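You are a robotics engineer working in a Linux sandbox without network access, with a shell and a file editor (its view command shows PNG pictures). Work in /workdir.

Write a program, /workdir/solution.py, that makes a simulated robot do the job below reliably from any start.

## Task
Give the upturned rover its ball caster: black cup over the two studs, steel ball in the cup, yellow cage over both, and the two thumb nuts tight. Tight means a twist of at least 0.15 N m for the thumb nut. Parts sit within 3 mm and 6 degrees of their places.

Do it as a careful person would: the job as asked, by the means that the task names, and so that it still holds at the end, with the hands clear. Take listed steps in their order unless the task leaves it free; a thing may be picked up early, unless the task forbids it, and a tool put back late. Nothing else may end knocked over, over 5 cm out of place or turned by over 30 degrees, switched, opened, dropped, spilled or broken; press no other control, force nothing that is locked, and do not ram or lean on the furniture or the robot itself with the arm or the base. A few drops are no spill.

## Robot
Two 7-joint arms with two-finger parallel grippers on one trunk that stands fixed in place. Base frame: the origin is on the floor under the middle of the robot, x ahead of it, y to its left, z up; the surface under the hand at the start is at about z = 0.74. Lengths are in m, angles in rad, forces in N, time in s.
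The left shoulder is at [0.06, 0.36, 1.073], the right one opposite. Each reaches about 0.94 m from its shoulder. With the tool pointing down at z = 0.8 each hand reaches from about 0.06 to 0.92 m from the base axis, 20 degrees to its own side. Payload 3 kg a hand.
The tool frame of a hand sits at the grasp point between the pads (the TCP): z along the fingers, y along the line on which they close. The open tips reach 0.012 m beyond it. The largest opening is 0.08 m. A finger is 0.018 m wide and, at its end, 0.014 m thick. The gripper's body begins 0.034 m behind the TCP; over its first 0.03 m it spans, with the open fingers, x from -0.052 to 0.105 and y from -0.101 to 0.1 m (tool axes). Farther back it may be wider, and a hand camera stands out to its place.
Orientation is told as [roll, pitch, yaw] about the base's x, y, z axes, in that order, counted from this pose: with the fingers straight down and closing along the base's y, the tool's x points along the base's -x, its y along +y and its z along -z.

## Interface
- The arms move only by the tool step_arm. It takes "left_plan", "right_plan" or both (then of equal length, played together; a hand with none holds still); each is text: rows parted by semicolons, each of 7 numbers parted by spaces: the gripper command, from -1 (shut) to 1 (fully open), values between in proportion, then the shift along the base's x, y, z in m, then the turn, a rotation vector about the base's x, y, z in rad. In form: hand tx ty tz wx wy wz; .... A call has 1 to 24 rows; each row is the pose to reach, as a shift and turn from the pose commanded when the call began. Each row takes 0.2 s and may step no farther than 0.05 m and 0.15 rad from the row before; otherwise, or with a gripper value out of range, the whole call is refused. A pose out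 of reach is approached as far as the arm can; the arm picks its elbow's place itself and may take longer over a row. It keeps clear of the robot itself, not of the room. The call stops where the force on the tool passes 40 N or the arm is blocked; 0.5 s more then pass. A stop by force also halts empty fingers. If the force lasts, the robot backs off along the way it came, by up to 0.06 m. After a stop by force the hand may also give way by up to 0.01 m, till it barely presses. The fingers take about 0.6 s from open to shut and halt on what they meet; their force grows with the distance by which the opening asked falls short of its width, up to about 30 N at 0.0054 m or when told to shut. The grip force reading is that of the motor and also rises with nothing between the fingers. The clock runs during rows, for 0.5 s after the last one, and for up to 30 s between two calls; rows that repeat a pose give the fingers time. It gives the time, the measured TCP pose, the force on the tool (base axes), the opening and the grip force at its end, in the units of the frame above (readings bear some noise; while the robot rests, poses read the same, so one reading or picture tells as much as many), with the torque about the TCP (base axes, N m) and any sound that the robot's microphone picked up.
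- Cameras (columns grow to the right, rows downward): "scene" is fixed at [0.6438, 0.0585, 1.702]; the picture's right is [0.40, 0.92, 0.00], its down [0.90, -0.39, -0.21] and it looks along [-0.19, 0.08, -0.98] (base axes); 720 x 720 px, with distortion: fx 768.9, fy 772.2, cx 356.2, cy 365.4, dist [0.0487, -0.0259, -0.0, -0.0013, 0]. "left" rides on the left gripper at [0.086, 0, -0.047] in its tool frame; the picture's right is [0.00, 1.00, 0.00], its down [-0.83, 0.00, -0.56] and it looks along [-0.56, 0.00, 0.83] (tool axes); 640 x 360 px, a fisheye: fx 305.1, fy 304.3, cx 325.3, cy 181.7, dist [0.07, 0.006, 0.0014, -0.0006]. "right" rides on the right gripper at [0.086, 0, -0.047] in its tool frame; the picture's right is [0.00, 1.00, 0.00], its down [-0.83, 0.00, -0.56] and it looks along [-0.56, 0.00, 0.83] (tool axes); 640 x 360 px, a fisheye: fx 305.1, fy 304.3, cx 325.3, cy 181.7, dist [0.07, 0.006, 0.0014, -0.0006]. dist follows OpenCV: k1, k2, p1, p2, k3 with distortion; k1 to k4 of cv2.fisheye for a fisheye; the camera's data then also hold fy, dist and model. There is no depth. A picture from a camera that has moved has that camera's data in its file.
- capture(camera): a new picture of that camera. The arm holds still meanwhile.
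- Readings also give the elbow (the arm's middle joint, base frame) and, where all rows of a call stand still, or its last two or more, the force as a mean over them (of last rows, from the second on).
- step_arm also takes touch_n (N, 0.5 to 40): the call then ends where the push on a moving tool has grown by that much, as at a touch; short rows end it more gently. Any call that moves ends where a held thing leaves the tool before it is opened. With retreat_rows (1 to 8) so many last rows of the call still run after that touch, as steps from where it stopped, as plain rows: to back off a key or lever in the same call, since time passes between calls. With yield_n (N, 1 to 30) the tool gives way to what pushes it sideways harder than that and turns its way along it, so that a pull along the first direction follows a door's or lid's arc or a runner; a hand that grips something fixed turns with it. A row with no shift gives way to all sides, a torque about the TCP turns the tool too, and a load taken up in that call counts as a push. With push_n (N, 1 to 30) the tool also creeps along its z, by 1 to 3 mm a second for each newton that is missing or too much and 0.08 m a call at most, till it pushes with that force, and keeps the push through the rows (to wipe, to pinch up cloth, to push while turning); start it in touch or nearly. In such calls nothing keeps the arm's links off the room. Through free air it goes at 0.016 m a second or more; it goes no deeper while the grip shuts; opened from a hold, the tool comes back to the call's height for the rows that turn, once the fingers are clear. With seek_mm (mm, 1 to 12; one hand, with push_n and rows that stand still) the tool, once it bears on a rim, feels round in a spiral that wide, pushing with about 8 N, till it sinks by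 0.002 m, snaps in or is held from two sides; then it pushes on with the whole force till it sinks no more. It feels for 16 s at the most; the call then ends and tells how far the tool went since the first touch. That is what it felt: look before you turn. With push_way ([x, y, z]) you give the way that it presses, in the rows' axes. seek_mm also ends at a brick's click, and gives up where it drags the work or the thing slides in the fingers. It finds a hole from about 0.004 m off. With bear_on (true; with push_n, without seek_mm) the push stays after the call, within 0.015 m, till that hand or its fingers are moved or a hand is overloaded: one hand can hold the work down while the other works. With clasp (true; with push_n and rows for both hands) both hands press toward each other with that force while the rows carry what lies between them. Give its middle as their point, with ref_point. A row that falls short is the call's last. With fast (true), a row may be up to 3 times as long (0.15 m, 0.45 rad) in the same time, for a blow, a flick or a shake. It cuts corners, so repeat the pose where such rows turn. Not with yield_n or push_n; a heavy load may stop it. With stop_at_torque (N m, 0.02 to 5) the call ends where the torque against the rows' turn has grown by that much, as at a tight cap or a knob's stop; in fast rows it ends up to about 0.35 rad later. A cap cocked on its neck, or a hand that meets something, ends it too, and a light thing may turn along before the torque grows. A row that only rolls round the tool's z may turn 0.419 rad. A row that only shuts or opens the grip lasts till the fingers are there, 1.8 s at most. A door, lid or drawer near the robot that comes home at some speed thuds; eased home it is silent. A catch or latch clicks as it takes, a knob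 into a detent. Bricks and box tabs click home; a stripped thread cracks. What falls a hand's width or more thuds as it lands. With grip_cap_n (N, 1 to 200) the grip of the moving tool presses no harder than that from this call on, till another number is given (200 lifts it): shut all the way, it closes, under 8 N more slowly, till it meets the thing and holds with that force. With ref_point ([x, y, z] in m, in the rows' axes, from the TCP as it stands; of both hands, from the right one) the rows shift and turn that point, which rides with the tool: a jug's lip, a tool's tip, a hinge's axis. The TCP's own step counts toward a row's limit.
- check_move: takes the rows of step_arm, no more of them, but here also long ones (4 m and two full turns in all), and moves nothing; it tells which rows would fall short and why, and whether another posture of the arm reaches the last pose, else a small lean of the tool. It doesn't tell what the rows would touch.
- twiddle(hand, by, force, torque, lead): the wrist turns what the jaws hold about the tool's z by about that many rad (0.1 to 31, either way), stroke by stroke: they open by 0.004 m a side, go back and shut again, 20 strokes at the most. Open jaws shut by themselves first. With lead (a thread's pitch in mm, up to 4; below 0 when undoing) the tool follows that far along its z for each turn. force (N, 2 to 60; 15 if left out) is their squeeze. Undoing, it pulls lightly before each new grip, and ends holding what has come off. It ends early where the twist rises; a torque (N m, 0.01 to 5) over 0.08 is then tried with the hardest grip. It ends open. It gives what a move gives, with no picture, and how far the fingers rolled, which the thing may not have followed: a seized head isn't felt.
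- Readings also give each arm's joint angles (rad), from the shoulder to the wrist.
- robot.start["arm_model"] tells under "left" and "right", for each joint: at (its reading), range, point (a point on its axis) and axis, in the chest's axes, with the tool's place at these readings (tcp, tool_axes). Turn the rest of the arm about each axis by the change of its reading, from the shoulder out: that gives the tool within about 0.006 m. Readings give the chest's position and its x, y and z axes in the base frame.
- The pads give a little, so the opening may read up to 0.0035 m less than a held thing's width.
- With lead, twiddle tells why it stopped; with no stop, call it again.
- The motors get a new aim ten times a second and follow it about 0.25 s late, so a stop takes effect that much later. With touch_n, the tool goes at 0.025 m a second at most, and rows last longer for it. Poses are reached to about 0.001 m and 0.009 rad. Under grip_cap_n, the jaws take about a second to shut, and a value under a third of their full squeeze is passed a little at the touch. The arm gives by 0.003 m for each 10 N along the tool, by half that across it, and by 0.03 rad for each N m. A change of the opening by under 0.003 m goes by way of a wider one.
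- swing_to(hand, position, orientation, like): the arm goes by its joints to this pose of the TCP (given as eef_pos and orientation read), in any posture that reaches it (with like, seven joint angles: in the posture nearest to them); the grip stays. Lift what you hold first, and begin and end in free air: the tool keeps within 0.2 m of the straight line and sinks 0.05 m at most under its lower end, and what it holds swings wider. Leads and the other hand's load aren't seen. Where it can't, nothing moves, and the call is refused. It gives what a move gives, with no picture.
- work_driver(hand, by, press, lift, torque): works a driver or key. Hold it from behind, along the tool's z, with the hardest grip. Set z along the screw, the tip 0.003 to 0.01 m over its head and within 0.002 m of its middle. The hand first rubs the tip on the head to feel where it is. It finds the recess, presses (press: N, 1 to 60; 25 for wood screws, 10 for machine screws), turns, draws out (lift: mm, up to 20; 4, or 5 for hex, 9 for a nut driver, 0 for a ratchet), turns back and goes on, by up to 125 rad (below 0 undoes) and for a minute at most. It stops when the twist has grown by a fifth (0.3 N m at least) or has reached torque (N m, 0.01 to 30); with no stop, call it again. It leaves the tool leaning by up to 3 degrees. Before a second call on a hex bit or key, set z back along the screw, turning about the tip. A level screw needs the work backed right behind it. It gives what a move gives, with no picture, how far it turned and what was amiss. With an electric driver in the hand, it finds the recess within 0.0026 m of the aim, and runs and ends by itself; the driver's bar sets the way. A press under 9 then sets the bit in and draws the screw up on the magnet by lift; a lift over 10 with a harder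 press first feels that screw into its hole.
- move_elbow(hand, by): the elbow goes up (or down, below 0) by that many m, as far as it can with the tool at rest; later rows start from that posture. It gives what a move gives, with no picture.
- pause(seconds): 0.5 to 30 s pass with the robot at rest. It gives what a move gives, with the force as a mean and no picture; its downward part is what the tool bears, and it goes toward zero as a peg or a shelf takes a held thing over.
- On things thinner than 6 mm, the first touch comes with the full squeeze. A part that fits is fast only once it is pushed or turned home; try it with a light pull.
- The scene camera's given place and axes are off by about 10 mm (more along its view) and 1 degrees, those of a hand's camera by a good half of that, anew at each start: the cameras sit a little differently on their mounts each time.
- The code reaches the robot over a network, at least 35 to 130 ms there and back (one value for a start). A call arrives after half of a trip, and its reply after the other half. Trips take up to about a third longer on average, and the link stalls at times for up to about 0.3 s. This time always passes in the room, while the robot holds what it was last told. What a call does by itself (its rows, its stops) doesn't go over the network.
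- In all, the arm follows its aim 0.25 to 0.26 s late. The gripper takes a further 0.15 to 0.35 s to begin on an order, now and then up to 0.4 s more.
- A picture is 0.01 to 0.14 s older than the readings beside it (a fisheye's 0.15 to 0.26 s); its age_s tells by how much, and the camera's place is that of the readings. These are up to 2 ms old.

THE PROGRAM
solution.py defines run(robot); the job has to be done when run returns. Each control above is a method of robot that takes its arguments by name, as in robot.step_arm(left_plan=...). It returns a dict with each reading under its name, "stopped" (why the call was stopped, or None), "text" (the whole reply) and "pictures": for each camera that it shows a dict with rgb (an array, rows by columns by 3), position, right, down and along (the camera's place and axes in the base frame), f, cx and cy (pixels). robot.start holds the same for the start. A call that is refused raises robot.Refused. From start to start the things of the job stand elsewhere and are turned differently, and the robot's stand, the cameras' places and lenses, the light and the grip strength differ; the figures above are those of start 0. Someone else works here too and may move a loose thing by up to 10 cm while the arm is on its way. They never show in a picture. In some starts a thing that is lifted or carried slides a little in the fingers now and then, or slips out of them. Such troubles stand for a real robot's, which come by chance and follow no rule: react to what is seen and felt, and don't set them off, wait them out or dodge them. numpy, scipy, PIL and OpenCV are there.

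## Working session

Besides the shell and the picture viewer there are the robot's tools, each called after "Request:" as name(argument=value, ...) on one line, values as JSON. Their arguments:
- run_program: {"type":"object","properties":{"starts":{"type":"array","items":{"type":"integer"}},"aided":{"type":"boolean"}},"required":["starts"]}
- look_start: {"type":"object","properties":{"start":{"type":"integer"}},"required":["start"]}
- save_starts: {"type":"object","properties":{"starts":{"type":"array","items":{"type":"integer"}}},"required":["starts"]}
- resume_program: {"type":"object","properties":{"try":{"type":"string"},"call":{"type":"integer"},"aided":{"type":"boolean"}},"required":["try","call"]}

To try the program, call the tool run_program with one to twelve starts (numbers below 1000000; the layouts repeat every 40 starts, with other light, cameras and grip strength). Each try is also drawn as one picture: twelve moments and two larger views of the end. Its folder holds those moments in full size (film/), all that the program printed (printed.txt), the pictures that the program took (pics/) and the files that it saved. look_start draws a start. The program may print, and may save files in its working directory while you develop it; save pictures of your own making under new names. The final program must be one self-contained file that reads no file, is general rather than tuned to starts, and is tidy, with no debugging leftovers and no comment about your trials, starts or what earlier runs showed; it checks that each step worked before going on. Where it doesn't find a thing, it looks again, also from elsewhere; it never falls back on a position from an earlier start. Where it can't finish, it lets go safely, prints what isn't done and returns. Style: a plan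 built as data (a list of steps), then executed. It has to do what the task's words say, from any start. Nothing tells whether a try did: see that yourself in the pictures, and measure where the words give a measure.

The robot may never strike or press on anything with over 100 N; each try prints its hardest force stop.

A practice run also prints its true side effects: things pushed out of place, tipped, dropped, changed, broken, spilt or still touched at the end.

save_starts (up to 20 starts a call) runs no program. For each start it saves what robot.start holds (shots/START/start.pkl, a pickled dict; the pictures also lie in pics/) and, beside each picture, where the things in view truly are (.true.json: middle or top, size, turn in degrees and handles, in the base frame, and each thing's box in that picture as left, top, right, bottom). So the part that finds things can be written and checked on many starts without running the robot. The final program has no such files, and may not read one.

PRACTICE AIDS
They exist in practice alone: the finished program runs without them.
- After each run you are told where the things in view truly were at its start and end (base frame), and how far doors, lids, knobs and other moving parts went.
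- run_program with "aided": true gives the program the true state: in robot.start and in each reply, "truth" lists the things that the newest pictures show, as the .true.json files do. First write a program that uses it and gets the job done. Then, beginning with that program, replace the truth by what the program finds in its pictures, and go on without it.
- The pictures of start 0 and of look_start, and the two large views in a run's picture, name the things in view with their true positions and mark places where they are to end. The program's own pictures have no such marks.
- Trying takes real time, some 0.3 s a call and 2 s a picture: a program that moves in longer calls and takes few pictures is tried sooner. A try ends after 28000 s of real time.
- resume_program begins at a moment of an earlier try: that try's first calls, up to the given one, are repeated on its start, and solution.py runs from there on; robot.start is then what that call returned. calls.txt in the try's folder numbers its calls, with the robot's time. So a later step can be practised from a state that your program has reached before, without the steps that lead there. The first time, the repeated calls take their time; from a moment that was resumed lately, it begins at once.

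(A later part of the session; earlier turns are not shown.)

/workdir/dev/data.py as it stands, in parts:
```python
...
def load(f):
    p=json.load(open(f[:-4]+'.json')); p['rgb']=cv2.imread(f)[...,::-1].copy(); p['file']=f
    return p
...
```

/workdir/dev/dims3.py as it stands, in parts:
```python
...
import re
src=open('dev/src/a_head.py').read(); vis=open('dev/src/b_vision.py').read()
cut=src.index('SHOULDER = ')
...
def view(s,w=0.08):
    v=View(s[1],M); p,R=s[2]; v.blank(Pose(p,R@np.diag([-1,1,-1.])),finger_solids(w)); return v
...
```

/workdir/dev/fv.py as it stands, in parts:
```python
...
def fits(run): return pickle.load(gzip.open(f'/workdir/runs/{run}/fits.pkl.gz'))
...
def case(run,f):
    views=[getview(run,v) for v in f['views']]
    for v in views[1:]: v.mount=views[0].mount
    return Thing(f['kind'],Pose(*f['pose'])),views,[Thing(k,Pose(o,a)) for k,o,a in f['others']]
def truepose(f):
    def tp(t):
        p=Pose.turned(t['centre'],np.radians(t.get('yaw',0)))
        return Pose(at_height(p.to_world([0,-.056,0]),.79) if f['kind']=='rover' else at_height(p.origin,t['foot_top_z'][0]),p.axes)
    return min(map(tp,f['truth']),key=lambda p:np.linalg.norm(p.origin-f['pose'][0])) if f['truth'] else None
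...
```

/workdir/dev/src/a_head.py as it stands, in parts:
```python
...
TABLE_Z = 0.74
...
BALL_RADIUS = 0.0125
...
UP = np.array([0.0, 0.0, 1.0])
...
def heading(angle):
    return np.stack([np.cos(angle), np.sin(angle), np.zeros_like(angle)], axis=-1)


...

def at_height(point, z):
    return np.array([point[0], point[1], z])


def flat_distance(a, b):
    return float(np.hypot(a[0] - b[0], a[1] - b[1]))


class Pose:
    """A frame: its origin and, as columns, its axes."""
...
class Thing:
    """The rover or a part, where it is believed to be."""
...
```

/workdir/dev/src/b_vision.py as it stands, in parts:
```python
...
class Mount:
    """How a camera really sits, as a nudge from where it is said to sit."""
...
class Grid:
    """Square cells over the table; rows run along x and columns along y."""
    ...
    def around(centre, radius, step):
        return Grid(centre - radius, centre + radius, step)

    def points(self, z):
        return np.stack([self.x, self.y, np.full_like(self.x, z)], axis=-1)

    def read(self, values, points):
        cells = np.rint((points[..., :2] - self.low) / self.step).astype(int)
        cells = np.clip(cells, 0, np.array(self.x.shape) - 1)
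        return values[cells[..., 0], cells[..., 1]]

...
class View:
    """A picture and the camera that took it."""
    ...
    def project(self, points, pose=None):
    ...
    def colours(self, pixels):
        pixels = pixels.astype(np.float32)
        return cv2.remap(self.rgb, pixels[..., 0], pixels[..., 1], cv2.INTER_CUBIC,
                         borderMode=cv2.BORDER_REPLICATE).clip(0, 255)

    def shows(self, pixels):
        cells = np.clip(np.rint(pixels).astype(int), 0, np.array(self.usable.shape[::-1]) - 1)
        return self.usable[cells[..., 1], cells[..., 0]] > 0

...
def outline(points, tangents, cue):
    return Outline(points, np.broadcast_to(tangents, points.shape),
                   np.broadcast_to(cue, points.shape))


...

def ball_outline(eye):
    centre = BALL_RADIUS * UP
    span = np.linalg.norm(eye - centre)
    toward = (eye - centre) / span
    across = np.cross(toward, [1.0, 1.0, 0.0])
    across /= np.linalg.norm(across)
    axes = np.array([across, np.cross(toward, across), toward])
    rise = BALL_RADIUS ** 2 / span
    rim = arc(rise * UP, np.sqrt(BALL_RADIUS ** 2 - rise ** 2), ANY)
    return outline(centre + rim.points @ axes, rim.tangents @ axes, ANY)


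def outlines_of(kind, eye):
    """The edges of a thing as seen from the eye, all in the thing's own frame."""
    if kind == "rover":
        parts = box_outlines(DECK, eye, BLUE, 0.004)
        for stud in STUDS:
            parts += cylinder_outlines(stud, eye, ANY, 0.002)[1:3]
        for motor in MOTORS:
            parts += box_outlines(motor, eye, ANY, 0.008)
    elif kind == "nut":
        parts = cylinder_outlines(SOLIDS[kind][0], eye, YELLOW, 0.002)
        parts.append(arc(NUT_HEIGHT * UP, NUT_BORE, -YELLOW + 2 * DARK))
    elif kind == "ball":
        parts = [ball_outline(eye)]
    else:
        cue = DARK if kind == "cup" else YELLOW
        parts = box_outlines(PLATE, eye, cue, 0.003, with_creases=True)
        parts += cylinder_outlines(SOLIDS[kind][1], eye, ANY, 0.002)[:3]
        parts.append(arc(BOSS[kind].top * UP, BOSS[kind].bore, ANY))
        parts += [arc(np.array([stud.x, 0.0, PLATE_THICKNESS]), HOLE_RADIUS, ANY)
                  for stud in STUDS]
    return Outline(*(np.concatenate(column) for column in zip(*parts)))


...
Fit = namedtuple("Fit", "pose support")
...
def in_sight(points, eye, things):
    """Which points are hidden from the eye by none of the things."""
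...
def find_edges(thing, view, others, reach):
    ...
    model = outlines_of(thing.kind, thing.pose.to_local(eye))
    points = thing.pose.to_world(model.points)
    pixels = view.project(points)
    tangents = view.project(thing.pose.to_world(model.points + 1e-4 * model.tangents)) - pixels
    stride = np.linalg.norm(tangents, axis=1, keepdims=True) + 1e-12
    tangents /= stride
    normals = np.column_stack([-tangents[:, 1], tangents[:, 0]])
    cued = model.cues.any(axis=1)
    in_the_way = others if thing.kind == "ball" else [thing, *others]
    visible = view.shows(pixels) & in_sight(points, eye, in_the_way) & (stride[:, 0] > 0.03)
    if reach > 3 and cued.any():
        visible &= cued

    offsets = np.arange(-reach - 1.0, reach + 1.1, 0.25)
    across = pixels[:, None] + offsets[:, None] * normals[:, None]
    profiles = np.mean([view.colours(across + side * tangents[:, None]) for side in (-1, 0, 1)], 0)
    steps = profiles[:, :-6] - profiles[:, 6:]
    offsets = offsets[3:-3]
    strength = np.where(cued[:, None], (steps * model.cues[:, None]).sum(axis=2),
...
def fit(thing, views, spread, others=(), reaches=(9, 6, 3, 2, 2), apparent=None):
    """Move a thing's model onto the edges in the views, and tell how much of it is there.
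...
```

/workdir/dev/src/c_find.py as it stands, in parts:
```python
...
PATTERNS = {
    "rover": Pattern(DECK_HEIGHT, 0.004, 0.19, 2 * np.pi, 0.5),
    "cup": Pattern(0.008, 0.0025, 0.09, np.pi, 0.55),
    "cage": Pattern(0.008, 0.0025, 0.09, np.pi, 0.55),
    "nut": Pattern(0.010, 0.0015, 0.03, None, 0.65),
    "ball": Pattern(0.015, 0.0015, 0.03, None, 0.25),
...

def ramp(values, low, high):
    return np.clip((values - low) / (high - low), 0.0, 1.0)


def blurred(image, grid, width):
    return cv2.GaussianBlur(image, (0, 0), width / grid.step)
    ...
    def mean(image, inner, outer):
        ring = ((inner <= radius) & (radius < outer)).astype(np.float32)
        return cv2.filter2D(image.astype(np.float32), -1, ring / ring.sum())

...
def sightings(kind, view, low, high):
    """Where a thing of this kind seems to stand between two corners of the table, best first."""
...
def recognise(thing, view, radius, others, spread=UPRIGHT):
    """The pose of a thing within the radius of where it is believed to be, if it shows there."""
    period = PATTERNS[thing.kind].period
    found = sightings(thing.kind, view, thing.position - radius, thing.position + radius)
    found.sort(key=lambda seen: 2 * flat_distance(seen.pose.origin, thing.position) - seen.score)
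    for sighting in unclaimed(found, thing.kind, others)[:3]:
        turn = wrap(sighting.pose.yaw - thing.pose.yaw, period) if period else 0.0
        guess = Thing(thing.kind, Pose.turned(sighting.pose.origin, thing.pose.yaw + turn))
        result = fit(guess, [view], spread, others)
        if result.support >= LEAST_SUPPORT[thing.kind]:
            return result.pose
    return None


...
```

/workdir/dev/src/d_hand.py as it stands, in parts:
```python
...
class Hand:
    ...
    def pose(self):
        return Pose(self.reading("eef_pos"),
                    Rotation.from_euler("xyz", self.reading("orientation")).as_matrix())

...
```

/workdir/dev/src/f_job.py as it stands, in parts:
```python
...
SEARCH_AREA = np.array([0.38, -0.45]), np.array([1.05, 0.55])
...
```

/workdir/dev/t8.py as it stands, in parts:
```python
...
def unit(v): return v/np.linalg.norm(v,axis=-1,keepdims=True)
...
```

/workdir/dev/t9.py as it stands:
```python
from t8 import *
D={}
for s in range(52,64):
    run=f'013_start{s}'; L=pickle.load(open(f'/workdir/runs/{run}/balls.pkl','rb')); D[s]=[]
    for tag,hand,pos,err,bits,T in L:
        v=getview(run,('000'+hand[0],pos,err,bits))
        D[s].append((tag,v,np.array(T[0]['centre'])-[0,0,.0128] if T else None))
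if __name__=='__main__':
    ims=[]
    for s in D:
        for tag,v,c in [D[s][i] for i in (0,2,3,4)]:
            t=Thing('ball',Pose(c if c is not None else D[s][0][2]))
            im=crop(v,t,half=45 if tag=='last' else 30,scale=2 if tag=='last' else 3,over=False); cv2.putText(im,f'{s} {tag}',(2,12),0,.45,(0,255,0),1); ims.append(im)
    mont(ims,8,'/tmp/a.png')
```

View /tmp/a.png

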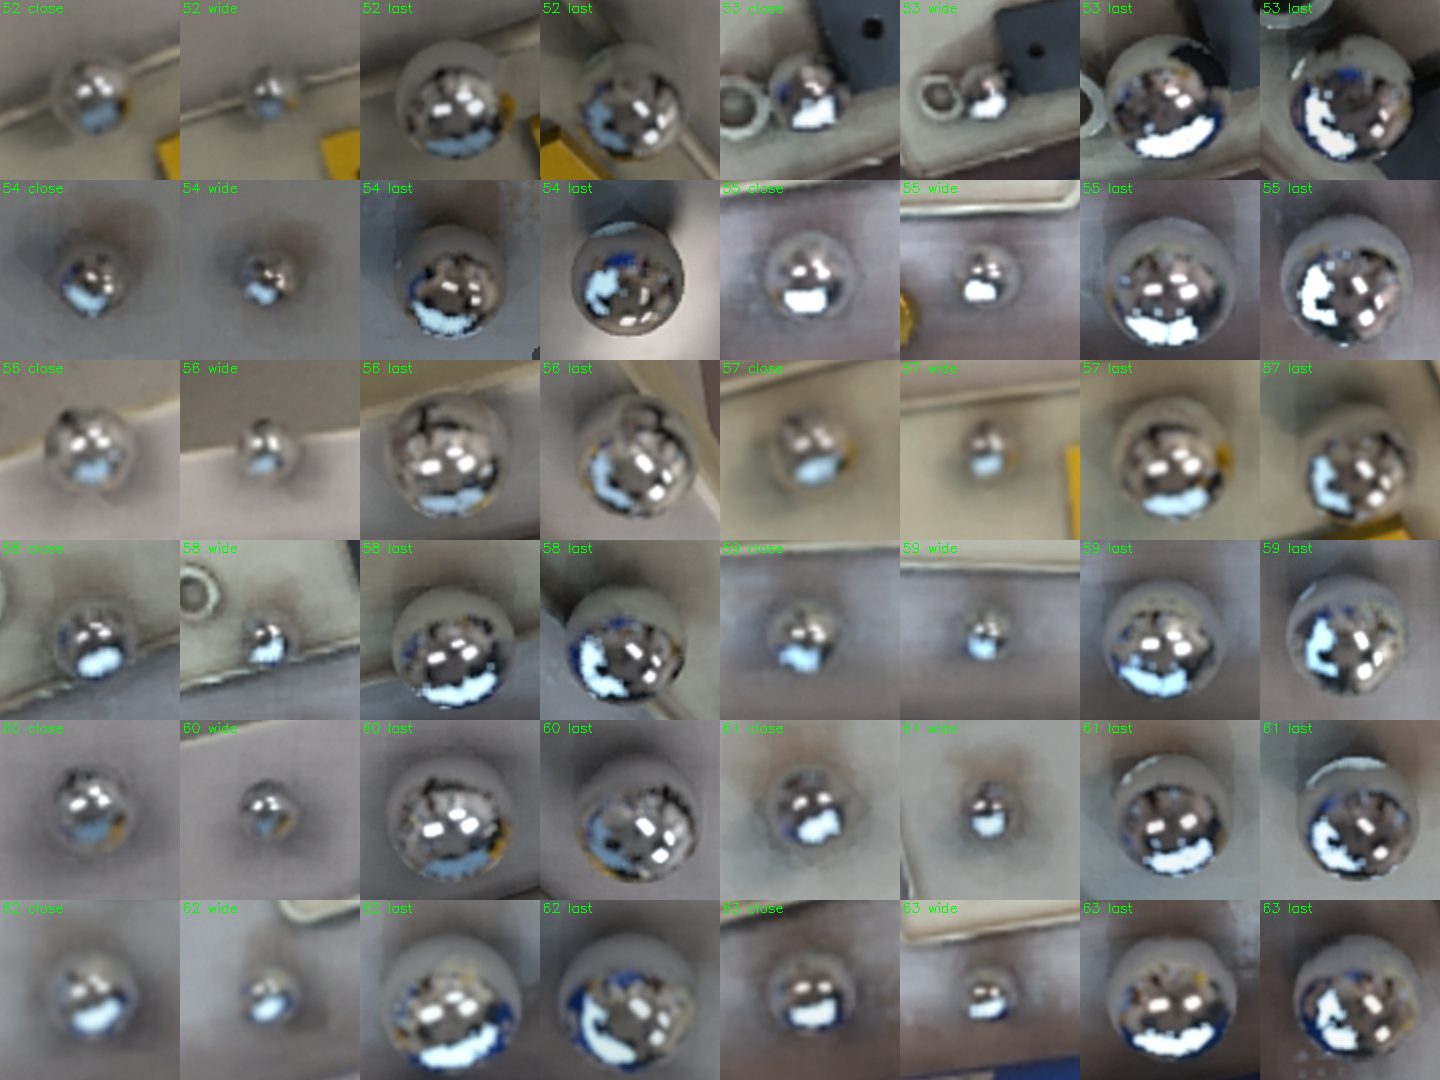

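```bash
cd /workdir/dev; cat > t10.py <<'E'
from t9 import *
rng=np.random.default_rng(0)
def likeness(view,feet,centre,P):
    toward=unit(view.pose.origin-centre)
    across=unit(np.cross(toward,[1.,1.,0.]))
    N=P.get('N',12)
    u,v=(np.mgrid[-N:N+1,-N:N+1]/10.0).reshape(2,-1)
    r=np.hypot(u,v)
    w=np.sqrt(np.maximum(1-r*r,0))
    n=u[:,None]*across+v[:,None]*np.cross(toward,across)+w[:,None]*toward
    rise=np.where(r<1,(2*w[:,None]*n-toward)[:,2],-1)
    k=r<P['rmax']; n,rise,r=n[k],rise[k],r[k]
    px=view.project(feet[:,None]+BALL_RADIUS*(UP+n)).astype(np.float32)
    low,high=rise<P['lo'],rise>P['hi']
    s=0
    if P['wc']:
        sh=np.log(view.colours(px)+12)
        ground=np.median(sh[:,low&(r<1)],axis=1,keepdims=True)
        odd=ramp(abs(sh-ground).max(-1),P['a'],P['b'])
        s=s+P['wc']*(odd[:,high].mean(1)-P['w']*odd[:,low&(r<1)].mean(1))
    if P['wb']:
        mm=view.lens['f']/np.linalg.norm(view.pose.origin-centre)/1000
        key=('busy',round(mm,1),P['sig'])
        if not hasattr(view,'cache'): view.cache={}
        if key not in view.cache:
            L=cv2.GaussianBlur(np.log(view.rgb+12),(0,0),P['sig']*mm); g=np.gradient(L,axis=(0,1))
            view.cache[key]=np.sqrt((g[0]**2+g[1]**2).mean(-1)).astype(np.float32)*mm
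        b=ramp(cv2.remap(view.cache[key],px[...,0],px[...,1],cv2.INTER_LINEAR),P['ba'],P['bb'])
        s=s+P['wb']*(b[:,rise>P['bhi']].mean(1)-P['bw']*b[:,rise<P['blo']].mean(1))
    if P['ws']:
        ang=np.arange(40)*np.pi/20
        rim=np.cos(ang)[:,None]*across+np.sin(ang)[:,None]*np.cross(toward,across)
        mm=view.lens['f']/np.linalg.norm(view.pose.origin-centre)/1000
        d=P['sd']/mm/1000
        sh=[np.log(view.colours(view.project(feet[:,None]+BALL_RADIUS*UP+(BALL_RADIUS+k*d)*rim))+12) for k in (-1,1,3)]
        e=abs(sh[1]-sh[0]).mean(-1)-abs(sh[2]-sh[1]).mean(-1)
        s=s+P['ws']*np.clip(e/P['sc'],-1,1).mean(1)
    return s
def loc(c,views,P,zs,R=0.009):
    best=None
    for z in zs:
        c0=at_height(c,z)
        for rad,step in ((R,0.0015),(0.0015,0.0005)):
            feet=Grid.around(c0,rad,step).points(z).reshape(-1,3)
            s=np.mean([likeness(v,feet,c0+BALL_RADIUS*UP,P) for v in views],0)
            c0=feet[s.argmax()]
        if best is None or s.max()>best[0]: best=(s.max(),c0)
    return best
def ev(P,two=False,show=False):
    E={}
    rng=np.random.default_rng(0)
    for s in D:
        for i,(tag,v,c) in enumerate(D[s]):
            if c is None or not v.shows(v.project(c[None]))[0]: continue
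            st=c+[*rng.uniform(-.004,.004,2),0]
            if not two:
                sc,p=loc(st,[v],P,[c[2]]); E.setdefault(tag,[]).append((*(1000*(p-c)),sc,s))
            elif tag=='last':
                sc,p=loc(st,[D[s][0][1],v],P,[.74,.7425,.745,.7475,.75]); E.setdefault('two',[]).append((*(1000*(p-c)),sc,s))
    o=''
    for k,e in E.items():
        e=np.array(e); d=np.hypot(e[:,0],e[:,1])
        o+=f" {k}: med {np.median(d):.1f} p90 {np.percentile(d,90):.1f} max {d.max():.1f} sc {e[:,3].min():.2f}"+(f" zmax {abs(e[:,2]).max():.1f} zrms {np.sqrt((e[:,2]**2).mean()):.1f}" if two else '')+' |'
        if show: print(k,np.round(e,2))
    return o
B=dict(rmax=1.2,lo=-.1,hi=.05,a=.1,b=.3,w=1,wc=1,wb=0,ws=0,sig=.4,ba=.02,bb=.08,bhi=0,blo=-.25,bw=1,sd=1.0,sc=.1)
if __name__=='__main__':
    for ch in [{},dict(wc=0,wb=1),dict(wc=0,wb=1,ba=.04,bb=.12),dict(wb=1),dict(wb=1,ba=.04,bb=.12),dict(wb=1,ba=.04,bb=.12,ws=.5),dict(ws=.5),dict(ws=1),dict(wc=0,wb=1,ba=.04,bb=.12,ws=.5)]:
        print(ch,ev({**B,**ch}),flush=True)
E
time python3 t10.py
```

```text
{}  close: med 1.8 p90 3.4 max 3.5 sc 0.44 | close0: med 2.0 p90 3.0 max 8.6 sc 0.40 | wide: med 2.9 p90 3.4 max 3.5 sc 0.46 | last: med 2.0 p90 9.3 max 15.2 sc 0.36 |
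{'wc': 0, 'wb': 1}  close: med 3.4 p90 6.4 max 10.2 sc 0.38 | close0: med 3.9 p90 8.2 max 11.2 sc 0.30 | wide: med 4.1 p90 4.6 max 12.0 sc 0.43 | last: med 4.2 p90 12.8 max 15.2 sc 0.21 |
{'wc': 0, 'wb': 1, 'ba': 0.04, 'bb': 0.12}  close: med 2.9 p90 5.9 max 10.2 sc 0.45 | close0: med 3.2 p90 6.3 max 7.8 sc 0.38 | wide: med 3.5 p90 4.6 max 8.9 sc 0.49 | last: med 3.8 p90 12.5 max 14.2 sc 0.28 |
{'wb': 1}  close: med 2.6 p90 3.5 max 5.2 sc 0.47 | close0: med 2.7 p90 4.0 max 8.6 sc 0.74 | wide: med 3.0 p90 4.0 max 11.6 sc 0.81 | last: med 2.9 p90 12.7 max 15.2 sc 0.61 |
{'wb': 1, 'ba': 0.04, 'bb': 0.12}  close: med 2.1 p90 3.5 max 5.2 sc 0.52 | close0: med 2.3 p90 3.9 max 8.6 sc 0.82 | wide: med 2.6 p90 4.0 max 11.1 sc 0.91 | last: med 2.0 p90 11.2 max 14.4 sc 0.68 |
{'wb': 1, 'ba': 0.04, 'bb': 0.12, 'ws': 0.5}  close: med 1.4 p90 3.0 max 3.5 sc 0.75 | close0: med 1.2 p90 2.0 max 3.0 sc 0.91 | wide: med 2.1 p90 4.1 max 10.9 sc 0.93 | last: med 1.4 p90 10.8 max 14.2 sc 0.73 |
{'ws': 0.5}  close: med 1.4 p90 3.3 max 3.9 sc 0.62 | close0: med 1.0 p90 2.0 max 3.1 sc 0.53 | wide: med 2.9 p90 4.1 max 5.2 sc 0.63 | last: med 1.3 p90 5.5 max 13.2 sc 0.46 |
{'ws': 1}  close: med 1.1 p90 2.4 max 3.0 sc 0.74 | close0: med 1.0 p90 1.7 max 3.1 sc 0.76 | wide: med 2.3 p90 5.2 max 6.0 sc 0.78 | last: med 1.3 p90 2.7 max 12.3 sc 0.60 |
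{'wc': 0, 'wb': 1, 'ba': 0.04, 'bb': 0.12, 'ws': 0.5}  close: med 1.3 p90 3.5 max 5.8 sc 0.45 | close0: med 1.3 p90 4.4 max 7.0 sc 0.47 | wide: med 2.1 p90 3.8 max 8.9 sc 0.61 | last: med 1.4 p90 11.4 max 13.5 sc 0.32 |
real	0m17.665s
user	0m16.002s
sys	0m1.121s
```

```bash
cd /workdir/dev; python3 - <<'E'
from t10 import *
print(ev({**B,'ws':1},show=True))
E
```

```text
close [[ 0.1   0.66  0.    0.99 52.  ]
 [-1.14 -0.23  0.    1.07 53.  ]
 [ 1.92  1.57  0.    1.31 54.  ]
 [ 0.89 -0.38  0.    1.33 55.  ]
 [-0.83 -0.34  0.    0.94 56.  ]
 [-0.26  0.59  0.    0.74 57.  ]
 [ 3.02 -0.36  0.    1.05 58.  ]
 [ 1.32 -1.62  0.    1.13 59.  ]
 [-1.31  0.28  0.    1.02 60.  ]
 [ 0.82 -1.14  0.    0.86 61.  ]
 [ 0.75 -0.06  0.    1.1  62.  ]
 [-0.02 -0.02  0.    1.29 63.  ]]
close0 [[ 0.33  0.63  0.    1.19 52.  ]
 [-1.16 -0.09  0.    1.28 53.  ]
 [ 0.98  0.85  0.    1.19 54.  ]
 [ 0.47  0.36  0.    1.25 55.  ]
 [-0.7  -0.09  0.    0.76 56.  ]
 [ 0.23  1.14  0.    0.96 57.  ]
 [ 3.   -0.6   0.    1.29 58.  ]
 [ 0.69 -1.54  0.    1.19 59.  ]
 [-1.38  0.58  0.    0.9  60.  ]
 [-0.59  0.73  0.    1.14 61.  ]
 [ 0.73 -0.    0.    1.07 62.  ]
 [-0.19  0.3   0.    1.12 63.  ]]
wide [[ 0.51  0.8   0.    1.02 52.  ]
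 [-0.09 -4.67  0.    1.   53.  ]
 [ 1.98  4.7   0.    0.94 54.  ]
 [ 2.07 -0.93  0.    1.17 55.  ]
 [-1.49 -1.03  0.    0.84 56.  ]
 [ 3.89  3.38  0.    0.94 57.  ]
 [ 5.46  2.46  0.    0.78 58.  ]
 [ 1.92  1.33  0.    0.93 59.  ]
 [-1.66 -0.14  0.    1.04 60.  ]
 [ 0.75  5.13  0.    0.83 61.  ]
 [ 1.07 -0.57  0.    1.   62.  ]
 [ 1.04 -0.99  0.    1.26 63.  ]]
last [[ 0.85  0.34  0.    1.1  52.  ]
 [ 1.35  0.48  0.    0.8  52.  ]
 [ 2.53  5.52  0.    0.69 52.  ]
 [ 0.9  -5.12  0.    0.6  53.  ]
 [-0.77 -0.51  0.    1.06 53.  ]
 [-7.64  9.68  0.    0.75 53.  ]
 [ 1.01  0.11  0.    1.09 54.  ]
 [ 0.58  0.27  0.    1.46 54.  ]
 [ 0.7  -0.02  0.    1.14 54.  ]
 [ 0.75  0.2   0.    1.03 55.  ]
 [ 0.63 -0.88  0.    1.23 55.  ]
 [ 1.32 -0.51  0.    1.14 55.  ]
 [-3.31  0.2   0.    0.79 56.  ]
 [-1.4  -0.13  0.    0.95 56.  ]
 [-1.15 -0.08  0.    1.23 56.  ]
 [-0.4   1.04  0.    1.14 57.  ]
 [-0.58  1.84  0.    0.85 57.  ]
 [-0.97 -0.08  0.    0.99 57.  ]
 [ 2.09 -0.32  0.    1.21 58.  ]
 [ 1.56  0.48  0.    1.15 58.  ]
 [ 1.23 -0.71  0.    0.9  58.  ]
 [ 0.42 -1.26  0.    1.05 59.  ]
 [ 0.62 -1.09  0.    1.2  59.  ]
 [-0.15 -1.34  0.    1.08 59.  ]
 [-0.58  0.39  0.    1.06 60.  ]
 [-1.37  0.81  0.    0.99 60.  ]
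 [-0.96 -0.05  0.    1.13 60.  ]
 [-0.94  0.6   0.    1.19 61.  ]
 [-1.57  0.53  0.    1.27 61.  ]
 [-0.77  1.03  0.    1.42 61.  ]
 [ 0.6   0.31  0.    1.04 62.  ]
 [ 0.5  -0.19  0.    1.04 62.  ]
 [ 1.19 -1.57  0.    0.88 62.  ]
 [-0.83  0.46  0.    1.03 63.  ]
 [-2.08  0.25  0.    0.91 63.  ]
 [-0.71  0.16  0.    1.1  63.  ]]
 close: med 1.1 p90 2.4 max 3.0 sc 0.74 | close0: med 1.0 p90 1.7 max 3.1 sc 0.76 | wide: med 2.3 p90 5.2 max 6.0 sc 0.78 | last: med 1.3 p90 2.7 max 12.3 sc 0.60 |
```

```bash
cd /workdir/dev; cat > t11.py <<'E'
from t9 import *
# precompute maps on a fixed grid per view, then combine
def samples(view,feet,centre):
    toward=unit(view.pose.origin-centre); across=unit(np.cross(toward,[1.,1.,0.])); third=np.cross(toward,across)
    u,v=(np.mgrid[-8:9,-8:9]/8.0).reshape(2,-1); k=np.hypot(u,v)<.97; u,v=u[k],v[k]
    w=np.sqrt(1-u*u-v*v); n=u[:,None]*across+v[:,None]*third+w[:,None]*toward
    rise=(2*w[:,None]*n-toward)[:,2]
    sh=np.log(view.colours(view.project(feet[:,None]+BALL_RADIUS*(UP+n)))+12)
    ang=np.arange(40)*np.pi/20; rim=np.cos(ang)[:,None]*across+np.sin(ang)[:,None]*third
    mm=view.lens['f']/np.linalg.norm(view.pose.origin-centre)
    rs={k:np.log(view.colours(view.project(feet[:,None]+BALL_RADIUS*UP+(BALL_RADIUS+k/mm)*rim))+12).astype(np.float32) for k in (-3,-1,1,3)}
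    return rise,sh.astype(np.float32),rs
def terms(view,feet,centre):
    rise,sh,rs=samples(view,feet,centre); T={}
    low,high=rise<-.1,rise>.05
    ground=np.median(sh[:,low],axis=1,keepdims=True)
    d=abs(sh-ground).max(-1)
    for nm,(a,b) in dict(s=(.1,.3),l=(.15,.5)).items():
        odd=ramp(d,a,b); T['hi'+nm]=odd[:,high].mean(1); T['lo'+nm]=-odd[:,low].mean(1)
    br=ramp((sh-ground).min(-1),.15,.5)
    T['brh']=br[:,rise>0.1].mean(1)*3; T['brl']=-br[:,low].mean(1)*3
    T['brtop']=ramp((sh-ground).min(-1)[:,rise>0.75].max(1),.2,.7)*.3
    e=abs(rs[1]-rs[-1]).mean(-1); eo=abs(rs[3]-rs[1]).mean(-1); ei=abs(rs[-1]-rs[-3]).mean(-1)
    T['e1']=np.clip((e-eo)/.1,-1,1).mean(1); T['e2']=np.clip((e-eo)/.04,-1,1).mean(1); T['e3']=np.clip((e-(eo+ei)/2)/.04,-1,1).mean(1)
    T['e4']=np.clip((e-np.maximum(eo,ei))/.04,0,1).mean(1); T['calm']=-np.clip(eo/.1,0,1).mean(1)
    return T
M=[]
for s in D:
    for i,(tag,v,c) in enumerate(D[s]):
        if c is None: continue
        g=Grid.around(c,0.012,0.0006); feet=g.points(c[2]).reshape(-1,3)
        T=terms(v,feet,c+BALL_RADIUS*UP); M.append((s,tag,1000*(feet-c)[:,:2],T))
pickle.dump(M,open('/tmp/M.pkl','wb'))
E
time python3 t11.py; python3 - <<'E'
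import pickle,numpy as np
M=pickle.load(open('/tmp/M.pkl','rb')); K=list(M[0][3]); A=[np.array([m[3][k] for k in K]) for m in M]
def errs(w): return np.array([np.linalg.norm(m[2][(w@a).argmax()]) for m,a in zip(M,A)])
def margin(w):
    o=[]
    for m,a in zip(M,A):
        s=w@a; r=np.linalg.norm(m[2],axis=1); o.append((s[r<2].max()-s[r>4].max())/s.std())
    return np.array(o)
for i,k in enumerate(K):
    e=errs(np.eye(len(K))[i]); print(k,np.round([np.median(e),np.percentile(e,90),e.max()],1))
from scipy.optimize import minimize
def nll(w):
    t=0
    for m,a in zip(M,A):
        s=w@a; r=np.linalg.norm(m[2],axis=1); p=np.exp(s-s.max()); t-=np.log((p*np.exp(-r**2/2/1.5**2)).sum()/p.sum())
    return t/len(M)+0.0003*(w**2).sum()
def tr(keys):
    idx=[K.index(k) for k in keys]
    def full(x): w=np.zeros(len(K)); w[idx]=x; return w
    r=minimize(lambda x:nll(full(x)),np.ones(len(idx))*3,method='L-BFGS-B'); w=full(r.x); e=errs(w)
    print(dict(zip(keys,np.round(r.x,1).tolist())),round(r.fun,2),np.round([np.median(e),np.percentile(e,90),e.max()],1),np.round(np.sort(margin(w))[:4],2),[(m[0],m[1]) for m,x in zip(M,e) if x>3.5])
tr(K); tr(['his','los','e3']); tr(['his','los','e2']);tr(['hil','lol','e3']); tr(['hil','lol','e2','brh']); tr(['his','e3','brh','brl']); tr(['hil','e3','brh','calm']);tr(['e3','brh','brl']);tr(['e2','brh','brl'])
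E
```

```text
his [ 4.8 13.8 15.7]
los [11.7 15.3 17. ]
hil [ 4.1 13.8 17. ]
lol [11.3 15.7 17. ]
brh [ 4.6 10.2 16.1]
brl [13.6 17.  17. ]
brtop [ 9.7 12.1 14.1]
e1 [ 1.3  4.6 10.5]
e2 [ 1.3  6.1 11. ]
e3 [ 1.8  7.7 14.6]
e4 [1.8 6.2 9.7]
calm [14.  16.1 17. ]
{'his': 5.6, 'los': 3.1, 'hil': 3.1, 'lol': 0.5, 'brh': 2.4, 'brl': 9.5, 'brtop': 2.1, 'e1': 9.4, 'e2': 4.1, 'e3': -1.0, 'e4': 6.5, 'calm': -5.1} 0.78 [1.3 2.7 5.9] [-0.85 -0.84 -0.53 -0.21] [(54, 'wide'), (57, 'wide'), (58, 'wide'), (61, 'wide')]
{'his': 14.0, 'los': 11.4, 'e3': 14.3} 1.29 [ 1.3  4.  16.1] [-2.17 -1.   -0.98 -0.93] [(53, 'last'), (54, 'wide'), (56, 'close0'), (56, 'last'), (57, 'close'), (57, 'close0'), (57, 'wide'), (61, 'close'), (61, 'wide'), (63, 'close0')]
{'his': 8.7, 'los': 8.3, 'e2': 15.6} 1.0 [ 1.3  3.4 13.4] [-1.89 -1.27 -1.   -0.47] [(53, 'last'), (54, 'wide'), (57, 'wide'), (57, 'last'), (58, 'wide'), (61, 'wide')]
{'hil': 14.7, 'lol': 13.3, 'e3': 14.5} 1.33 [ 1.7  5.3 15.7] [-2.09 -1.25 -1.13 -0.82] [(53, 'last'), (54, 'wide'), (56, 'close0'), (57, 'close'), (57, 'close0'), (57, 'wide'), (58, 'close'), (58, 'wide'), (61, 'close'), (61, 'wide'), (62, 'close0'), (63, 'close0')]
{'hil': 5.5, 'lol': 8.6, 'e2': 16.0, 'brh': 1.5} 1.03 [ 1.3  4.5 13.4] [-1.77 -1.24 -0.96 -0.72] [(53, 'last'), (54, 'wide'), (57, 'wide'), (57, 'last'), (58, 'wide'), (60, 'close0'), (61, 'close'), (61, 'wide'), (63, 'last')]
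{'his': 10.1, 'e3': 13.8, 'brh': 3.3, 'brl': 16.5} 1.07 [ 1.3  3.1 15.7] [-1.64 -0.92 -0.83 -0.4 ] [(53, 'last'), (54, 'wide'), (57, 'close'), (58, 'wide')]
{'hil': 10.1, 'e3': 17.2, 'brh': 3.0, 'calm': -7.7} 1.43 [ 1.8  6.  12.1] [-1.69 -1.44 -1.27 -1.27] [(52, 'last'), (53, 'last'), (54, 'wide'), (56, 'close0'), (57, 'close'), (57, 'close0'), (57, 'wide'), (58, 'close'), (59, 'close'), (59, 'wide'), (59, 'last'), (61, 'close'), (61, 'wide'), (63, 'close0'), (63, 'wide'), (63, 'last')]
{'e3': 14.0, 'brh': 6.3, 'brl': 18.4} 1.18 [ 1.3  3.2 15.7] [-1.6  -1.11 -0.77 -0.52] [(53, 'last'), (54, 'wide'), (57, 'close'), (58, 'wide'), (61, 'close0')]
{'e2': 14.9, 'brh': 4.3, 'brl': 13.3} 0.92 [ 1.3  3.2 15.7] [-1.06 -1.03 -0.95 -0.59] [(53, 'last'), (54, 'wide'), (57, 'wide'), (58, 'wide'), (60, 'close0'), (61, 'wide')]
real	0m15.287s
user	0m12.177s
sys	0m1.055s
```

```bash
cd /workdir/dev; cat > t12.py <<'E'
import pickle,numpy as np
M=pickle.load(open('/tmp/M.pkl','rb')); M=[m for m in M if m[1]!='wide']; K=list(M[0][3]); A=[np.array([m[3][k] for k in K]) for m in M]
def errs(w): return np.array([np.linalg.norm(m[2][(w@a).argmax()]) for m,a in zip(M,A)])
def margin(w):
    o=[]
    for m,a in zip(M,A):
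        s=w@a; r=np.linalg.norm(m[2],axis=1); o.append((s[r<2].max()-s[r>4].max())/s.std())
    return np.array(o)
from scipy.optimize import minimize
def nll(w):
    t=0
    for m,a in zip(M,A):
        s=w@a; r=np.linalg.norm(m[2],axis=1); p=np.exp(s-s.max()); t-=np.log((p*np.exp(-r**2/2/1.5**2)).sum()/p.sum())
    return t/len(M)+0.0003*(w**2).sum()
def tr(keys):
    idx=[K.index(k) for k in keys]
    def full(x): w=np.zeros(len(K)); w[idx]=x; return w
    r=minimize(lambda x:nll(full(x)),np.ones(len(idx))*3,method='L-BFGS-B'); w=full(r.x); e=errs(w)
    print(dict(zip(keys,np.round(r.x,1).tolist())),round(r.fun,2),np.round([np.median(e),np.percentile(e,90),e.max()],1),np.round(np.sort(margin(w))[:4],2),[(m[0],m[1]) for m,x in zip(M,e) if x>3.5])
tr(K)
for k in (['his','los','e1'],['his','los','e1','brl'],['his','e1','brl'],['his','e1','brl','brh'],['his','los','e1','brl','brh'],['e1','brl','brh'],['his','los','e1','brl','calm'],['his','e1','brl','e4']): tr(k)
E
python3 t12.py
```

```text
{'his': 4.6, 'los': 2.5, 'hil': 2.1, 'lol': 1.6, 'brh': 2.1, 'brl': 8.8, 'brtop': 1.2, 'e1': 9.3, 'e2': 7.6, 'e3': -1.0, 'e4': 5.0, 'calm': -2.8} 0.63 [1.3 2.2 3.5] [0.04 0.07 0.17 0.22] []
{'his': 6.9, 'los': 7.8, 'e1': 19.3} 0.77 [ 1.3  2.6 13.4] [-0.38 -0.14 -0.08  0.04] [(53, 'last'), (56, 'last'), (57, 'close'), (61, 'close')]
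{'his': 7.3, 'los': 5.0, 'e1': 18.0, 'brl': 8.4} 0.71 [1.2 2.2 3.8] [0.1  0.11 0.32 0.36] [(56, 'last'), (57, 'close')]
{'his': 7.4, 'e1': 18.2, 'brl': 10.7} 0.73 [1.2 2.2 8. ] [-0.04  0.01  0.29  0.29] [(56, 'last'), (57, 'close'), (57, 'last')]
{'his': 4.4, 'e1': 18.0, 'brl': 10.7, 'brh': 3.1} 0.7 [1.2 2.2 3.8] [0.11 0.21 0.35 0.36] [(57, 'close')]
{'his': 4.7, 'los': 3.3, 'e1': 17.9, 'brl': 9.3, 'brh': 2.3} 0.69 [1.2 2.2 3.5] [0.06 0.15 0.25 0.41] []
{'e1': 18.6, 'brl': 10.8, 'brh': 4.0} 0.71 [1.2 2.2 3.5] [0.03 0.1  0.15 0.3 ] []
{'his': 7.5, 'los': 5.0, 'e1': 17.6, 'brl': 8.4, 'calm': -2.5} 0.7 [1.2 2.2 3.8] [0.08 0.19 0.28 0.5 ] [(56, 'last'), (57, 'close')]
{'his': 8.3, 'e1': 14.5, 'brl': 10.7, 'e4': 7.4} 0.7 [1.3 2.2 3.8] [-0.42  0.1   0.14  0.43] [(56, 'last'), (57, 'close')]
```

```bash
cd /workdir/dev; python3 - <<'E'
import re
p='src/b_vision.py'; s=open(p).read()
a=s.index('def ball_outline'); b=s.index('def outlines_of')
s=s[:a]+s[b:]
s=s.replace('''    elif kind == "ball":
        parts = [ball_outline(eye)]
''','')
s=s.replace('''    in_the_way = others if thing.kind == "ball" else [thing, *others]
    visible = view.shows(pixels) & in_sight(points, eye, in_the_way) & (stride[:, 0] > 0.03)
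''','''    visible = view.shows(pixels) & in_sight(points, eye, [thing, *others]) & (stride[:, 0] > 0.03)
''')
s=s.rstrip('\n')+'''


def close_fit(thing, views, spread, others=()):
    """Fit a thing that is seen from so near that its creases may be taken for its outline."""
    first = fit(thing, views, spread, others, reaches=(12, 8, 5, 3, 2, 2))
    nearby = [Thing(thing.kind, first.pose @ Pose(0.001 * heading(angle)))
              for angle in np.arange(4) * np.pi / 2]
    return max([first] + [fit(guess, views, spread, others, reaches=(3, 2, 2)) for guess in nearby],
               key=lambda result: result.support)


def ball_likeness(view, centres):
    """A ball has a faint rim; it mirrors calm ground below its horizon and lamps above it."""
    toward = view.pose.origin - centres.mean(axis=0)
    pixel = np.linalg.norm(toward) / view.lens["f"]
    toward /= np.linalg.norm(toward)
    across = np.cross(toward, [1.0, 1.0, 0.0])
    across /= np.linalg.norm(across)
    axes = np.array([across, np.cross(toward, across), toward])

    def shade(offsets):
        return np.log(view.colours(view.project(centres[:, None] + offsets)) + 12.0)

    rim = heading(np.arange(40) * np.pi / 20) @ axes
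    inside, outside, beyond = (shade((BALL_RADIUS + k * pixel) * rim) for k in (-1, 1, 3))
    edge = abs(outside - inside).mean(axis=2) - abs(beyond - outside).mean(axis=2)

    disc = np.mgrid[-8:9, -8:9].reshape(2, -1).T / 8.0
    disc = disc[np.linalg.norm(disc, axis=1) < 0.97]
    facing = np.sqrt(1 - (disc ** 2).sum(axis=1))
    normals = np.column_stack([disc, facing]) @ axes
    rise = 2 * facing * normals[:, 2] - toward[2]
    ground, room = rise < -0.1, rise > 0.05
    mirrored = shade(BALL_RADIUS * normals)
    mirrored -= np.median(mirrored[:, ground], axis=1, keepdims=True)
    odd, bright = ramp(abs(mirrored).max(axis=2), 0.1, 0.3), ramp(mirrored.min(axis=2), 0.15, 0.5)
    return (np.clip(edge / 0.1, -1, 1).mean(axis=1) + (0.27 * odd + 0.4 * bright)[:, room].mean(1)
            - (0.18 * odd + 1.5 * bright)[:, ground].mean(axis=1))


def fit_ball(ball, views):
    """Find the ball near its believed place in each view, and cross the lines of sight."""
    centre = ball.position + BALL_RADIUS * UP
    centres = Grid.around(centre, 0.01, 0.0006).points(centre[2]).reshape(-1, 3)
    rises = np.linspace(-0.008, 0.008, 33)
    tracks, supports = [], []
    for view in views:
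        likeness = ball_likeness(view, centres)
        ray = centres[likeness.argmax()] - view.pose.origin
        tracks.append(view.pose.origin + ray + np.outer(rises / ray[2], ray) - BALL_RADIUS * UP)
        supports.append(likeness.max())
    costs = np.var(tracks, axis=0).sum(axis=1) / 0.0006 ** 2 + (rises / 0.005) ** 2
    foot = tracks[-1][np.where(tracks[-1][:, 2] > TABLE_Z - 0.0003, costs, np.inf).argmin()]
    return Fit(Pose(foot, ball.pose.axes), float(min(supports)))


'''
open(p,'w').write(s)
p='src/c_find.py'; s=open(p).read()
r='''def ramp(values, low, high):
    return np.clip((values - low) / (high - low), 0.0, 1.0)


'''
s=s.replace(r,'')
s=s.replace('''        result = fit(guess, [view], spread, others)
''','''        result = (fit_ball(guess, [view]) if thing.kind == "ball"
                  else fit(guess, [view], spread, others))
''')
open(p,'w').write(s)
p='src/a_head.py'; s=open(p).read()
s=s.replace('def at_height(',r+'def at_height(')
open(p,'w').write(s)
E
cat > t13.py <<'E'
from t9 import *
import t8
exec(open('/workdir/dev/src/b_vision.py').read())
rng=np.random.default_rng(0); E=[];N=[]
for s in D:
    v0,c=D[s][0][1:]
    for first in (0,1):
      v0=D[s][first][1]
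      b=Thing('ball',Pose(at_height(c+rng.uniform(-.004,.004,3),.7425)))
      r=fit_ball(b,[v0]); b.pose=r.pose
      for tag,v,c2 in D[s][3:]:
        t0=time.time(); r2=fit_ball(b,[v0,v]); E.append([s,first,*(1000*(r2.pose.origin-c2)),r.support,r2.support,time.time()-t0])
    for tag,v,c2 in D[s]:
        for k in range(3):
            q=c2+.04*heading(rng.uniform(0,6.3))
            if v.shows(v.project(q[None]))[0]: N.append((s,tag,round(fit_ball(Thing('ball',Pose(q)),[v]).support,2)))
E=np.array(E); print(np.round(E[np.abs(E[:,2:5]).max(1)>2.6],2)); print(np.sqrt((E[:,2:5]**2).mean(0)),np.sort(E[:,6])[:10],np.sort(E[:,5])[:10],E[:,7].mean())
print(sorted(N,key=lambda n:-n[2])[:15],np.median([n[2] for n in N]))
from fv import *
for run in ['012_start0','012_start1','012_start5','012_start6']:
    for f in fits(run):
        if f['kind'] in('cup','cage') and f['who'] in('measure_grip','pick') and f['sup']>.3:
            t,views,o=case(run,f); t0=time.time(); r=close_fit(t,views,f['spread'],o); tp=truepose(f)
            print(run,f['who'],f['kind'],f"{f['sup']:.2f}->{r.support:.2f}",np.round(1000*(f['out'][0]-tp.origin),1),np.round(1000*(r.pose.origin-tp.origin),1),round(time.time()-t0,2))
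E
python3 t13.py
```

```text
[[52.    0.    2.7  -0.84 -6.7   0.7   0.54  0.27]
 [57.    1.   -1.76  0.74  3.3   0.69  0.54  0.21]
 [58.    0.    2.98 -1.64 -1.2   0.75  0.73  0.23]
 [61.    0.    1.31 -0.85 -3.7   0.55  0.58  0.18]]
[1.2619 0.8855 1.456 ] [0.5008 0.5272 0.5275 0.5354 0.5377 0.5423 0.5441 0.5448 0.5649 0.5708] [0.5496 0.5496 0.5496 0.5568 0.5568 0.5568 0.643  0.643  0.643  0.6476] 0.20217913389205933
[(55, 'close0', 0.85), (53, 'close0', 0.81), (55, 'last', 0.78), (63, 'last', 0.64), (53, 'close', 0.62), (56, 'last', 0.61), (58, 'close0', 0.61), (56, 'last', 0.59), (59, 'close0', 0.51), (55, 'last', 0.5), (63, 'close0', 0.5), (55, 'close', 0.48), (63, 'wide', 0.45), (62, 'last', 0.44), (52, 'last', 0.43)] 0.24
012_start0 pick cup 0.89->0.89 [ 0.8 -0.8  0.1] [ 0.8 -0.8  0.1] 0.24
012_start0 measure_grip cup 0.83->0.88 [ 1.3 -2.   0.2] [ 0.8 -1.   0.6] 0.12
012_start0 pick cage 0.91->0.92 [ 0.3 -0.5 -0.5] [ 0.3 -0.5 -0.5] 0.32
012_start0 measure_grip cage 0.99->0.99 [ 0.8 -0.1  0.2] [ 0.9 -0.1  0.2] 0.14
012_start1 pick cup 0.91->0.91 [0.  0.9 0.2] [0.  0.9 0.2] 0.51
012_start1 measure_grip cup 0.98->0.98 [0.3 0.9 0.7] [0.3 0.9 0.7] 0.23
```

```bash
cd /workdir/dev; cat > t14.py <<'E'
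from t9 import *
exec(open('/workdir/dev/src/b_vision.py').read())
PATTERNS['ball']=PATTERNS['ball']._replace(least_score=-0.1)
for s in D:
    c=D[s][0][2]
    sc=View(load(sorted(glob.glob(f'/workdir/runs/013_start{s}/pics/*scene.png'))[-1]),Mount())
    for tag,v in [('scene',sc)]+[(t,v) for t,v,_ in D[s][:3]]:
        area=SEARCH_AREA if tag in('scene','wide') else (c-.14,c+.14)
        F=sightings('ball',v,*area); o=''
        for f in F[:4]:
            hit=flat_distance(f.pose.origin,c)<(.035 if tag=='scene' else .015)
            o+=f" {'*' if hit else ' '}{f.score:.2f}/{fit_ball(Thing('ball',f.pose),[v]).support:.2f}"
        print(s,f'{tag:7s}',o)
E
python3 t14.py
```

```text
52 scene    *0.18/0.97  0.13/0.58  0.05/0.63  0.03/0.15
52 close    *0.36/0.70  0.13/0.32  0.09/0.37  0.00/0.02
52 close0   *0.37/0.85  0.07/0.34  0.05/0.43  0.00/0.03
52 wide      0.36/0.25 *0.23/0.78  0.11/0.48  0.10/0.53
53 scene    *0.20/1.09  0.19/0.21  0.18/0.13  0.17/0.14
53 close    *0.25/0.95  0.20/0.41  0.08/0.25  0.05/0.28
53 close0   *0.20/1.07  0.10/0.27  0.08/0.26  0.00/0.03
53 wide     *0.31/0.97  0.25/0.43  0.25/0.52  0.25/0.31
54 scene    *0.73/0.72  0.13/0.17  0.12/0.15  0.10/0.21
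54 close    *0.73/0.93  0.08/0.16  0.00/0.03  0.00/0.02
54 close0   *0.69/0.91  0.29/0.14  0.00/0.06  0.00/0.04
54 wide     *0.77/0.71  0.30/0.21  0.08/0.58  0.05/0.34
55 scene    *0.70/1.29  0.18/0.53  0.14/0.14  0.13/0.14
55 close    *0.63/1.01  0.51/0.42  0.29/0.51  0.13/0.12
55 close0   *0.56/0.87  0.15/0.19  0.08/0.50  0.01/0.36
55 wide     *0.71/0.84  0.23/0.28  0.23/0.69  0.20/0.29
56 scene    *0.44/1.05  0.14/0.52  0.13/0.53  0.13/0.19
56 close    *0.63/0.76  0.11/0.30  0.06/0.12  0.05/0.12
56 close0   *0.45/0.62  0.09/0.27  0.07/0.26  0.03/0.20
56 wide     *0.63/0.66  0.20/0.61  0.08/0.13  0.08/0.48
57 scene    *0.54/0.93  0.15/0.15  0.15/0.19  0.15/0.16
57 close    *0.61/0.56  0.11/0.21  0.08/0.22  0.07/0.14
57 close0   *0.66/0.70  0.09/0.37  0.05/0.22  0.02/0.35
57 wide     *0.67/0.62  0.30/0.44  0.18/0.78  0.14/0.18
58 scene    *0.38/0.75  0.34/0.60  0.23/0.59  0.13/0.61
58 close    *0.48/0.75  0.13/0.17  0.10/0.46  0.09/0.15
58 close0   *0.58/1.04  0.06/0.23  0.03/0.42  0.00/0.30
58 wide     *0.52/0.60  0.38/0.50  0.33/0.47  0.32/0.61
59 scene    *0.69/0.91  0.20/0.63  0.13/0.24  0.12/0.48
59 close    *0.71/0.72  0.12/0.32  0.01/0.24  0.00/0.24
59 close0   *0.73/0.79  0.06/0.31  0.05/0.15  0.03/0.25
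59 wide     *0.76/0.65  0.18/0.38  0.17/0.39  0.15/0.31
60 scene    *0.15/0.97  0.07/0.25  0.07/0.15  0.07/0.15
60 close    *0.20/0.75  0.00/0.03  0.00/0.03  0.00/0.02
60 close0   *0.25/0.66  0.03/0.25  0.02/0.19  0.02/0.21
60 wide     *0.22/0.80  0.22/0.44  0.18/0.56  0.09/0.30
61 scene    *0.36/0.79  0.22/0.39  0.16/0.56  0.13/0.31
61 close    *0.46/0.56  0.19/0.30  0.09/0.20  0.08/0.20
61 close0   *0.42/0.78  0.13/0.39  0.11/0.24  0.07/0.45
61 wide     *0.59/0.65  0.45/0.39  0.30/0.62  0.26/0.58
62 scene    *0.65/1.16  0.27/0.65  0.27/0.56  0.23/0.24
62 close    *0.73/0.87  0.00/0.06  0.00/0.16  0.00/0.05
62 close0   *0.66/0.76  0.00/0.17  0.00/0.01  0.00/0.03
62 wide     *0.68/0.80  0.14/0.63  0.11/0.44  0.11/0.12
63 scene    *0.50/1.27  0.22/0.24  0.20/0.27  0.16/0.33
63 close    *0.59/1.10  0.18/0.55  0.06/0.30  0.00/0.21
63 close0   *0.47/0.91  0.10/0.38  0.00/0.04  0.00/0.03
63 wide     *0.61/1.00  0.36/0.68  0.36/0.40  0.27/0.45
```

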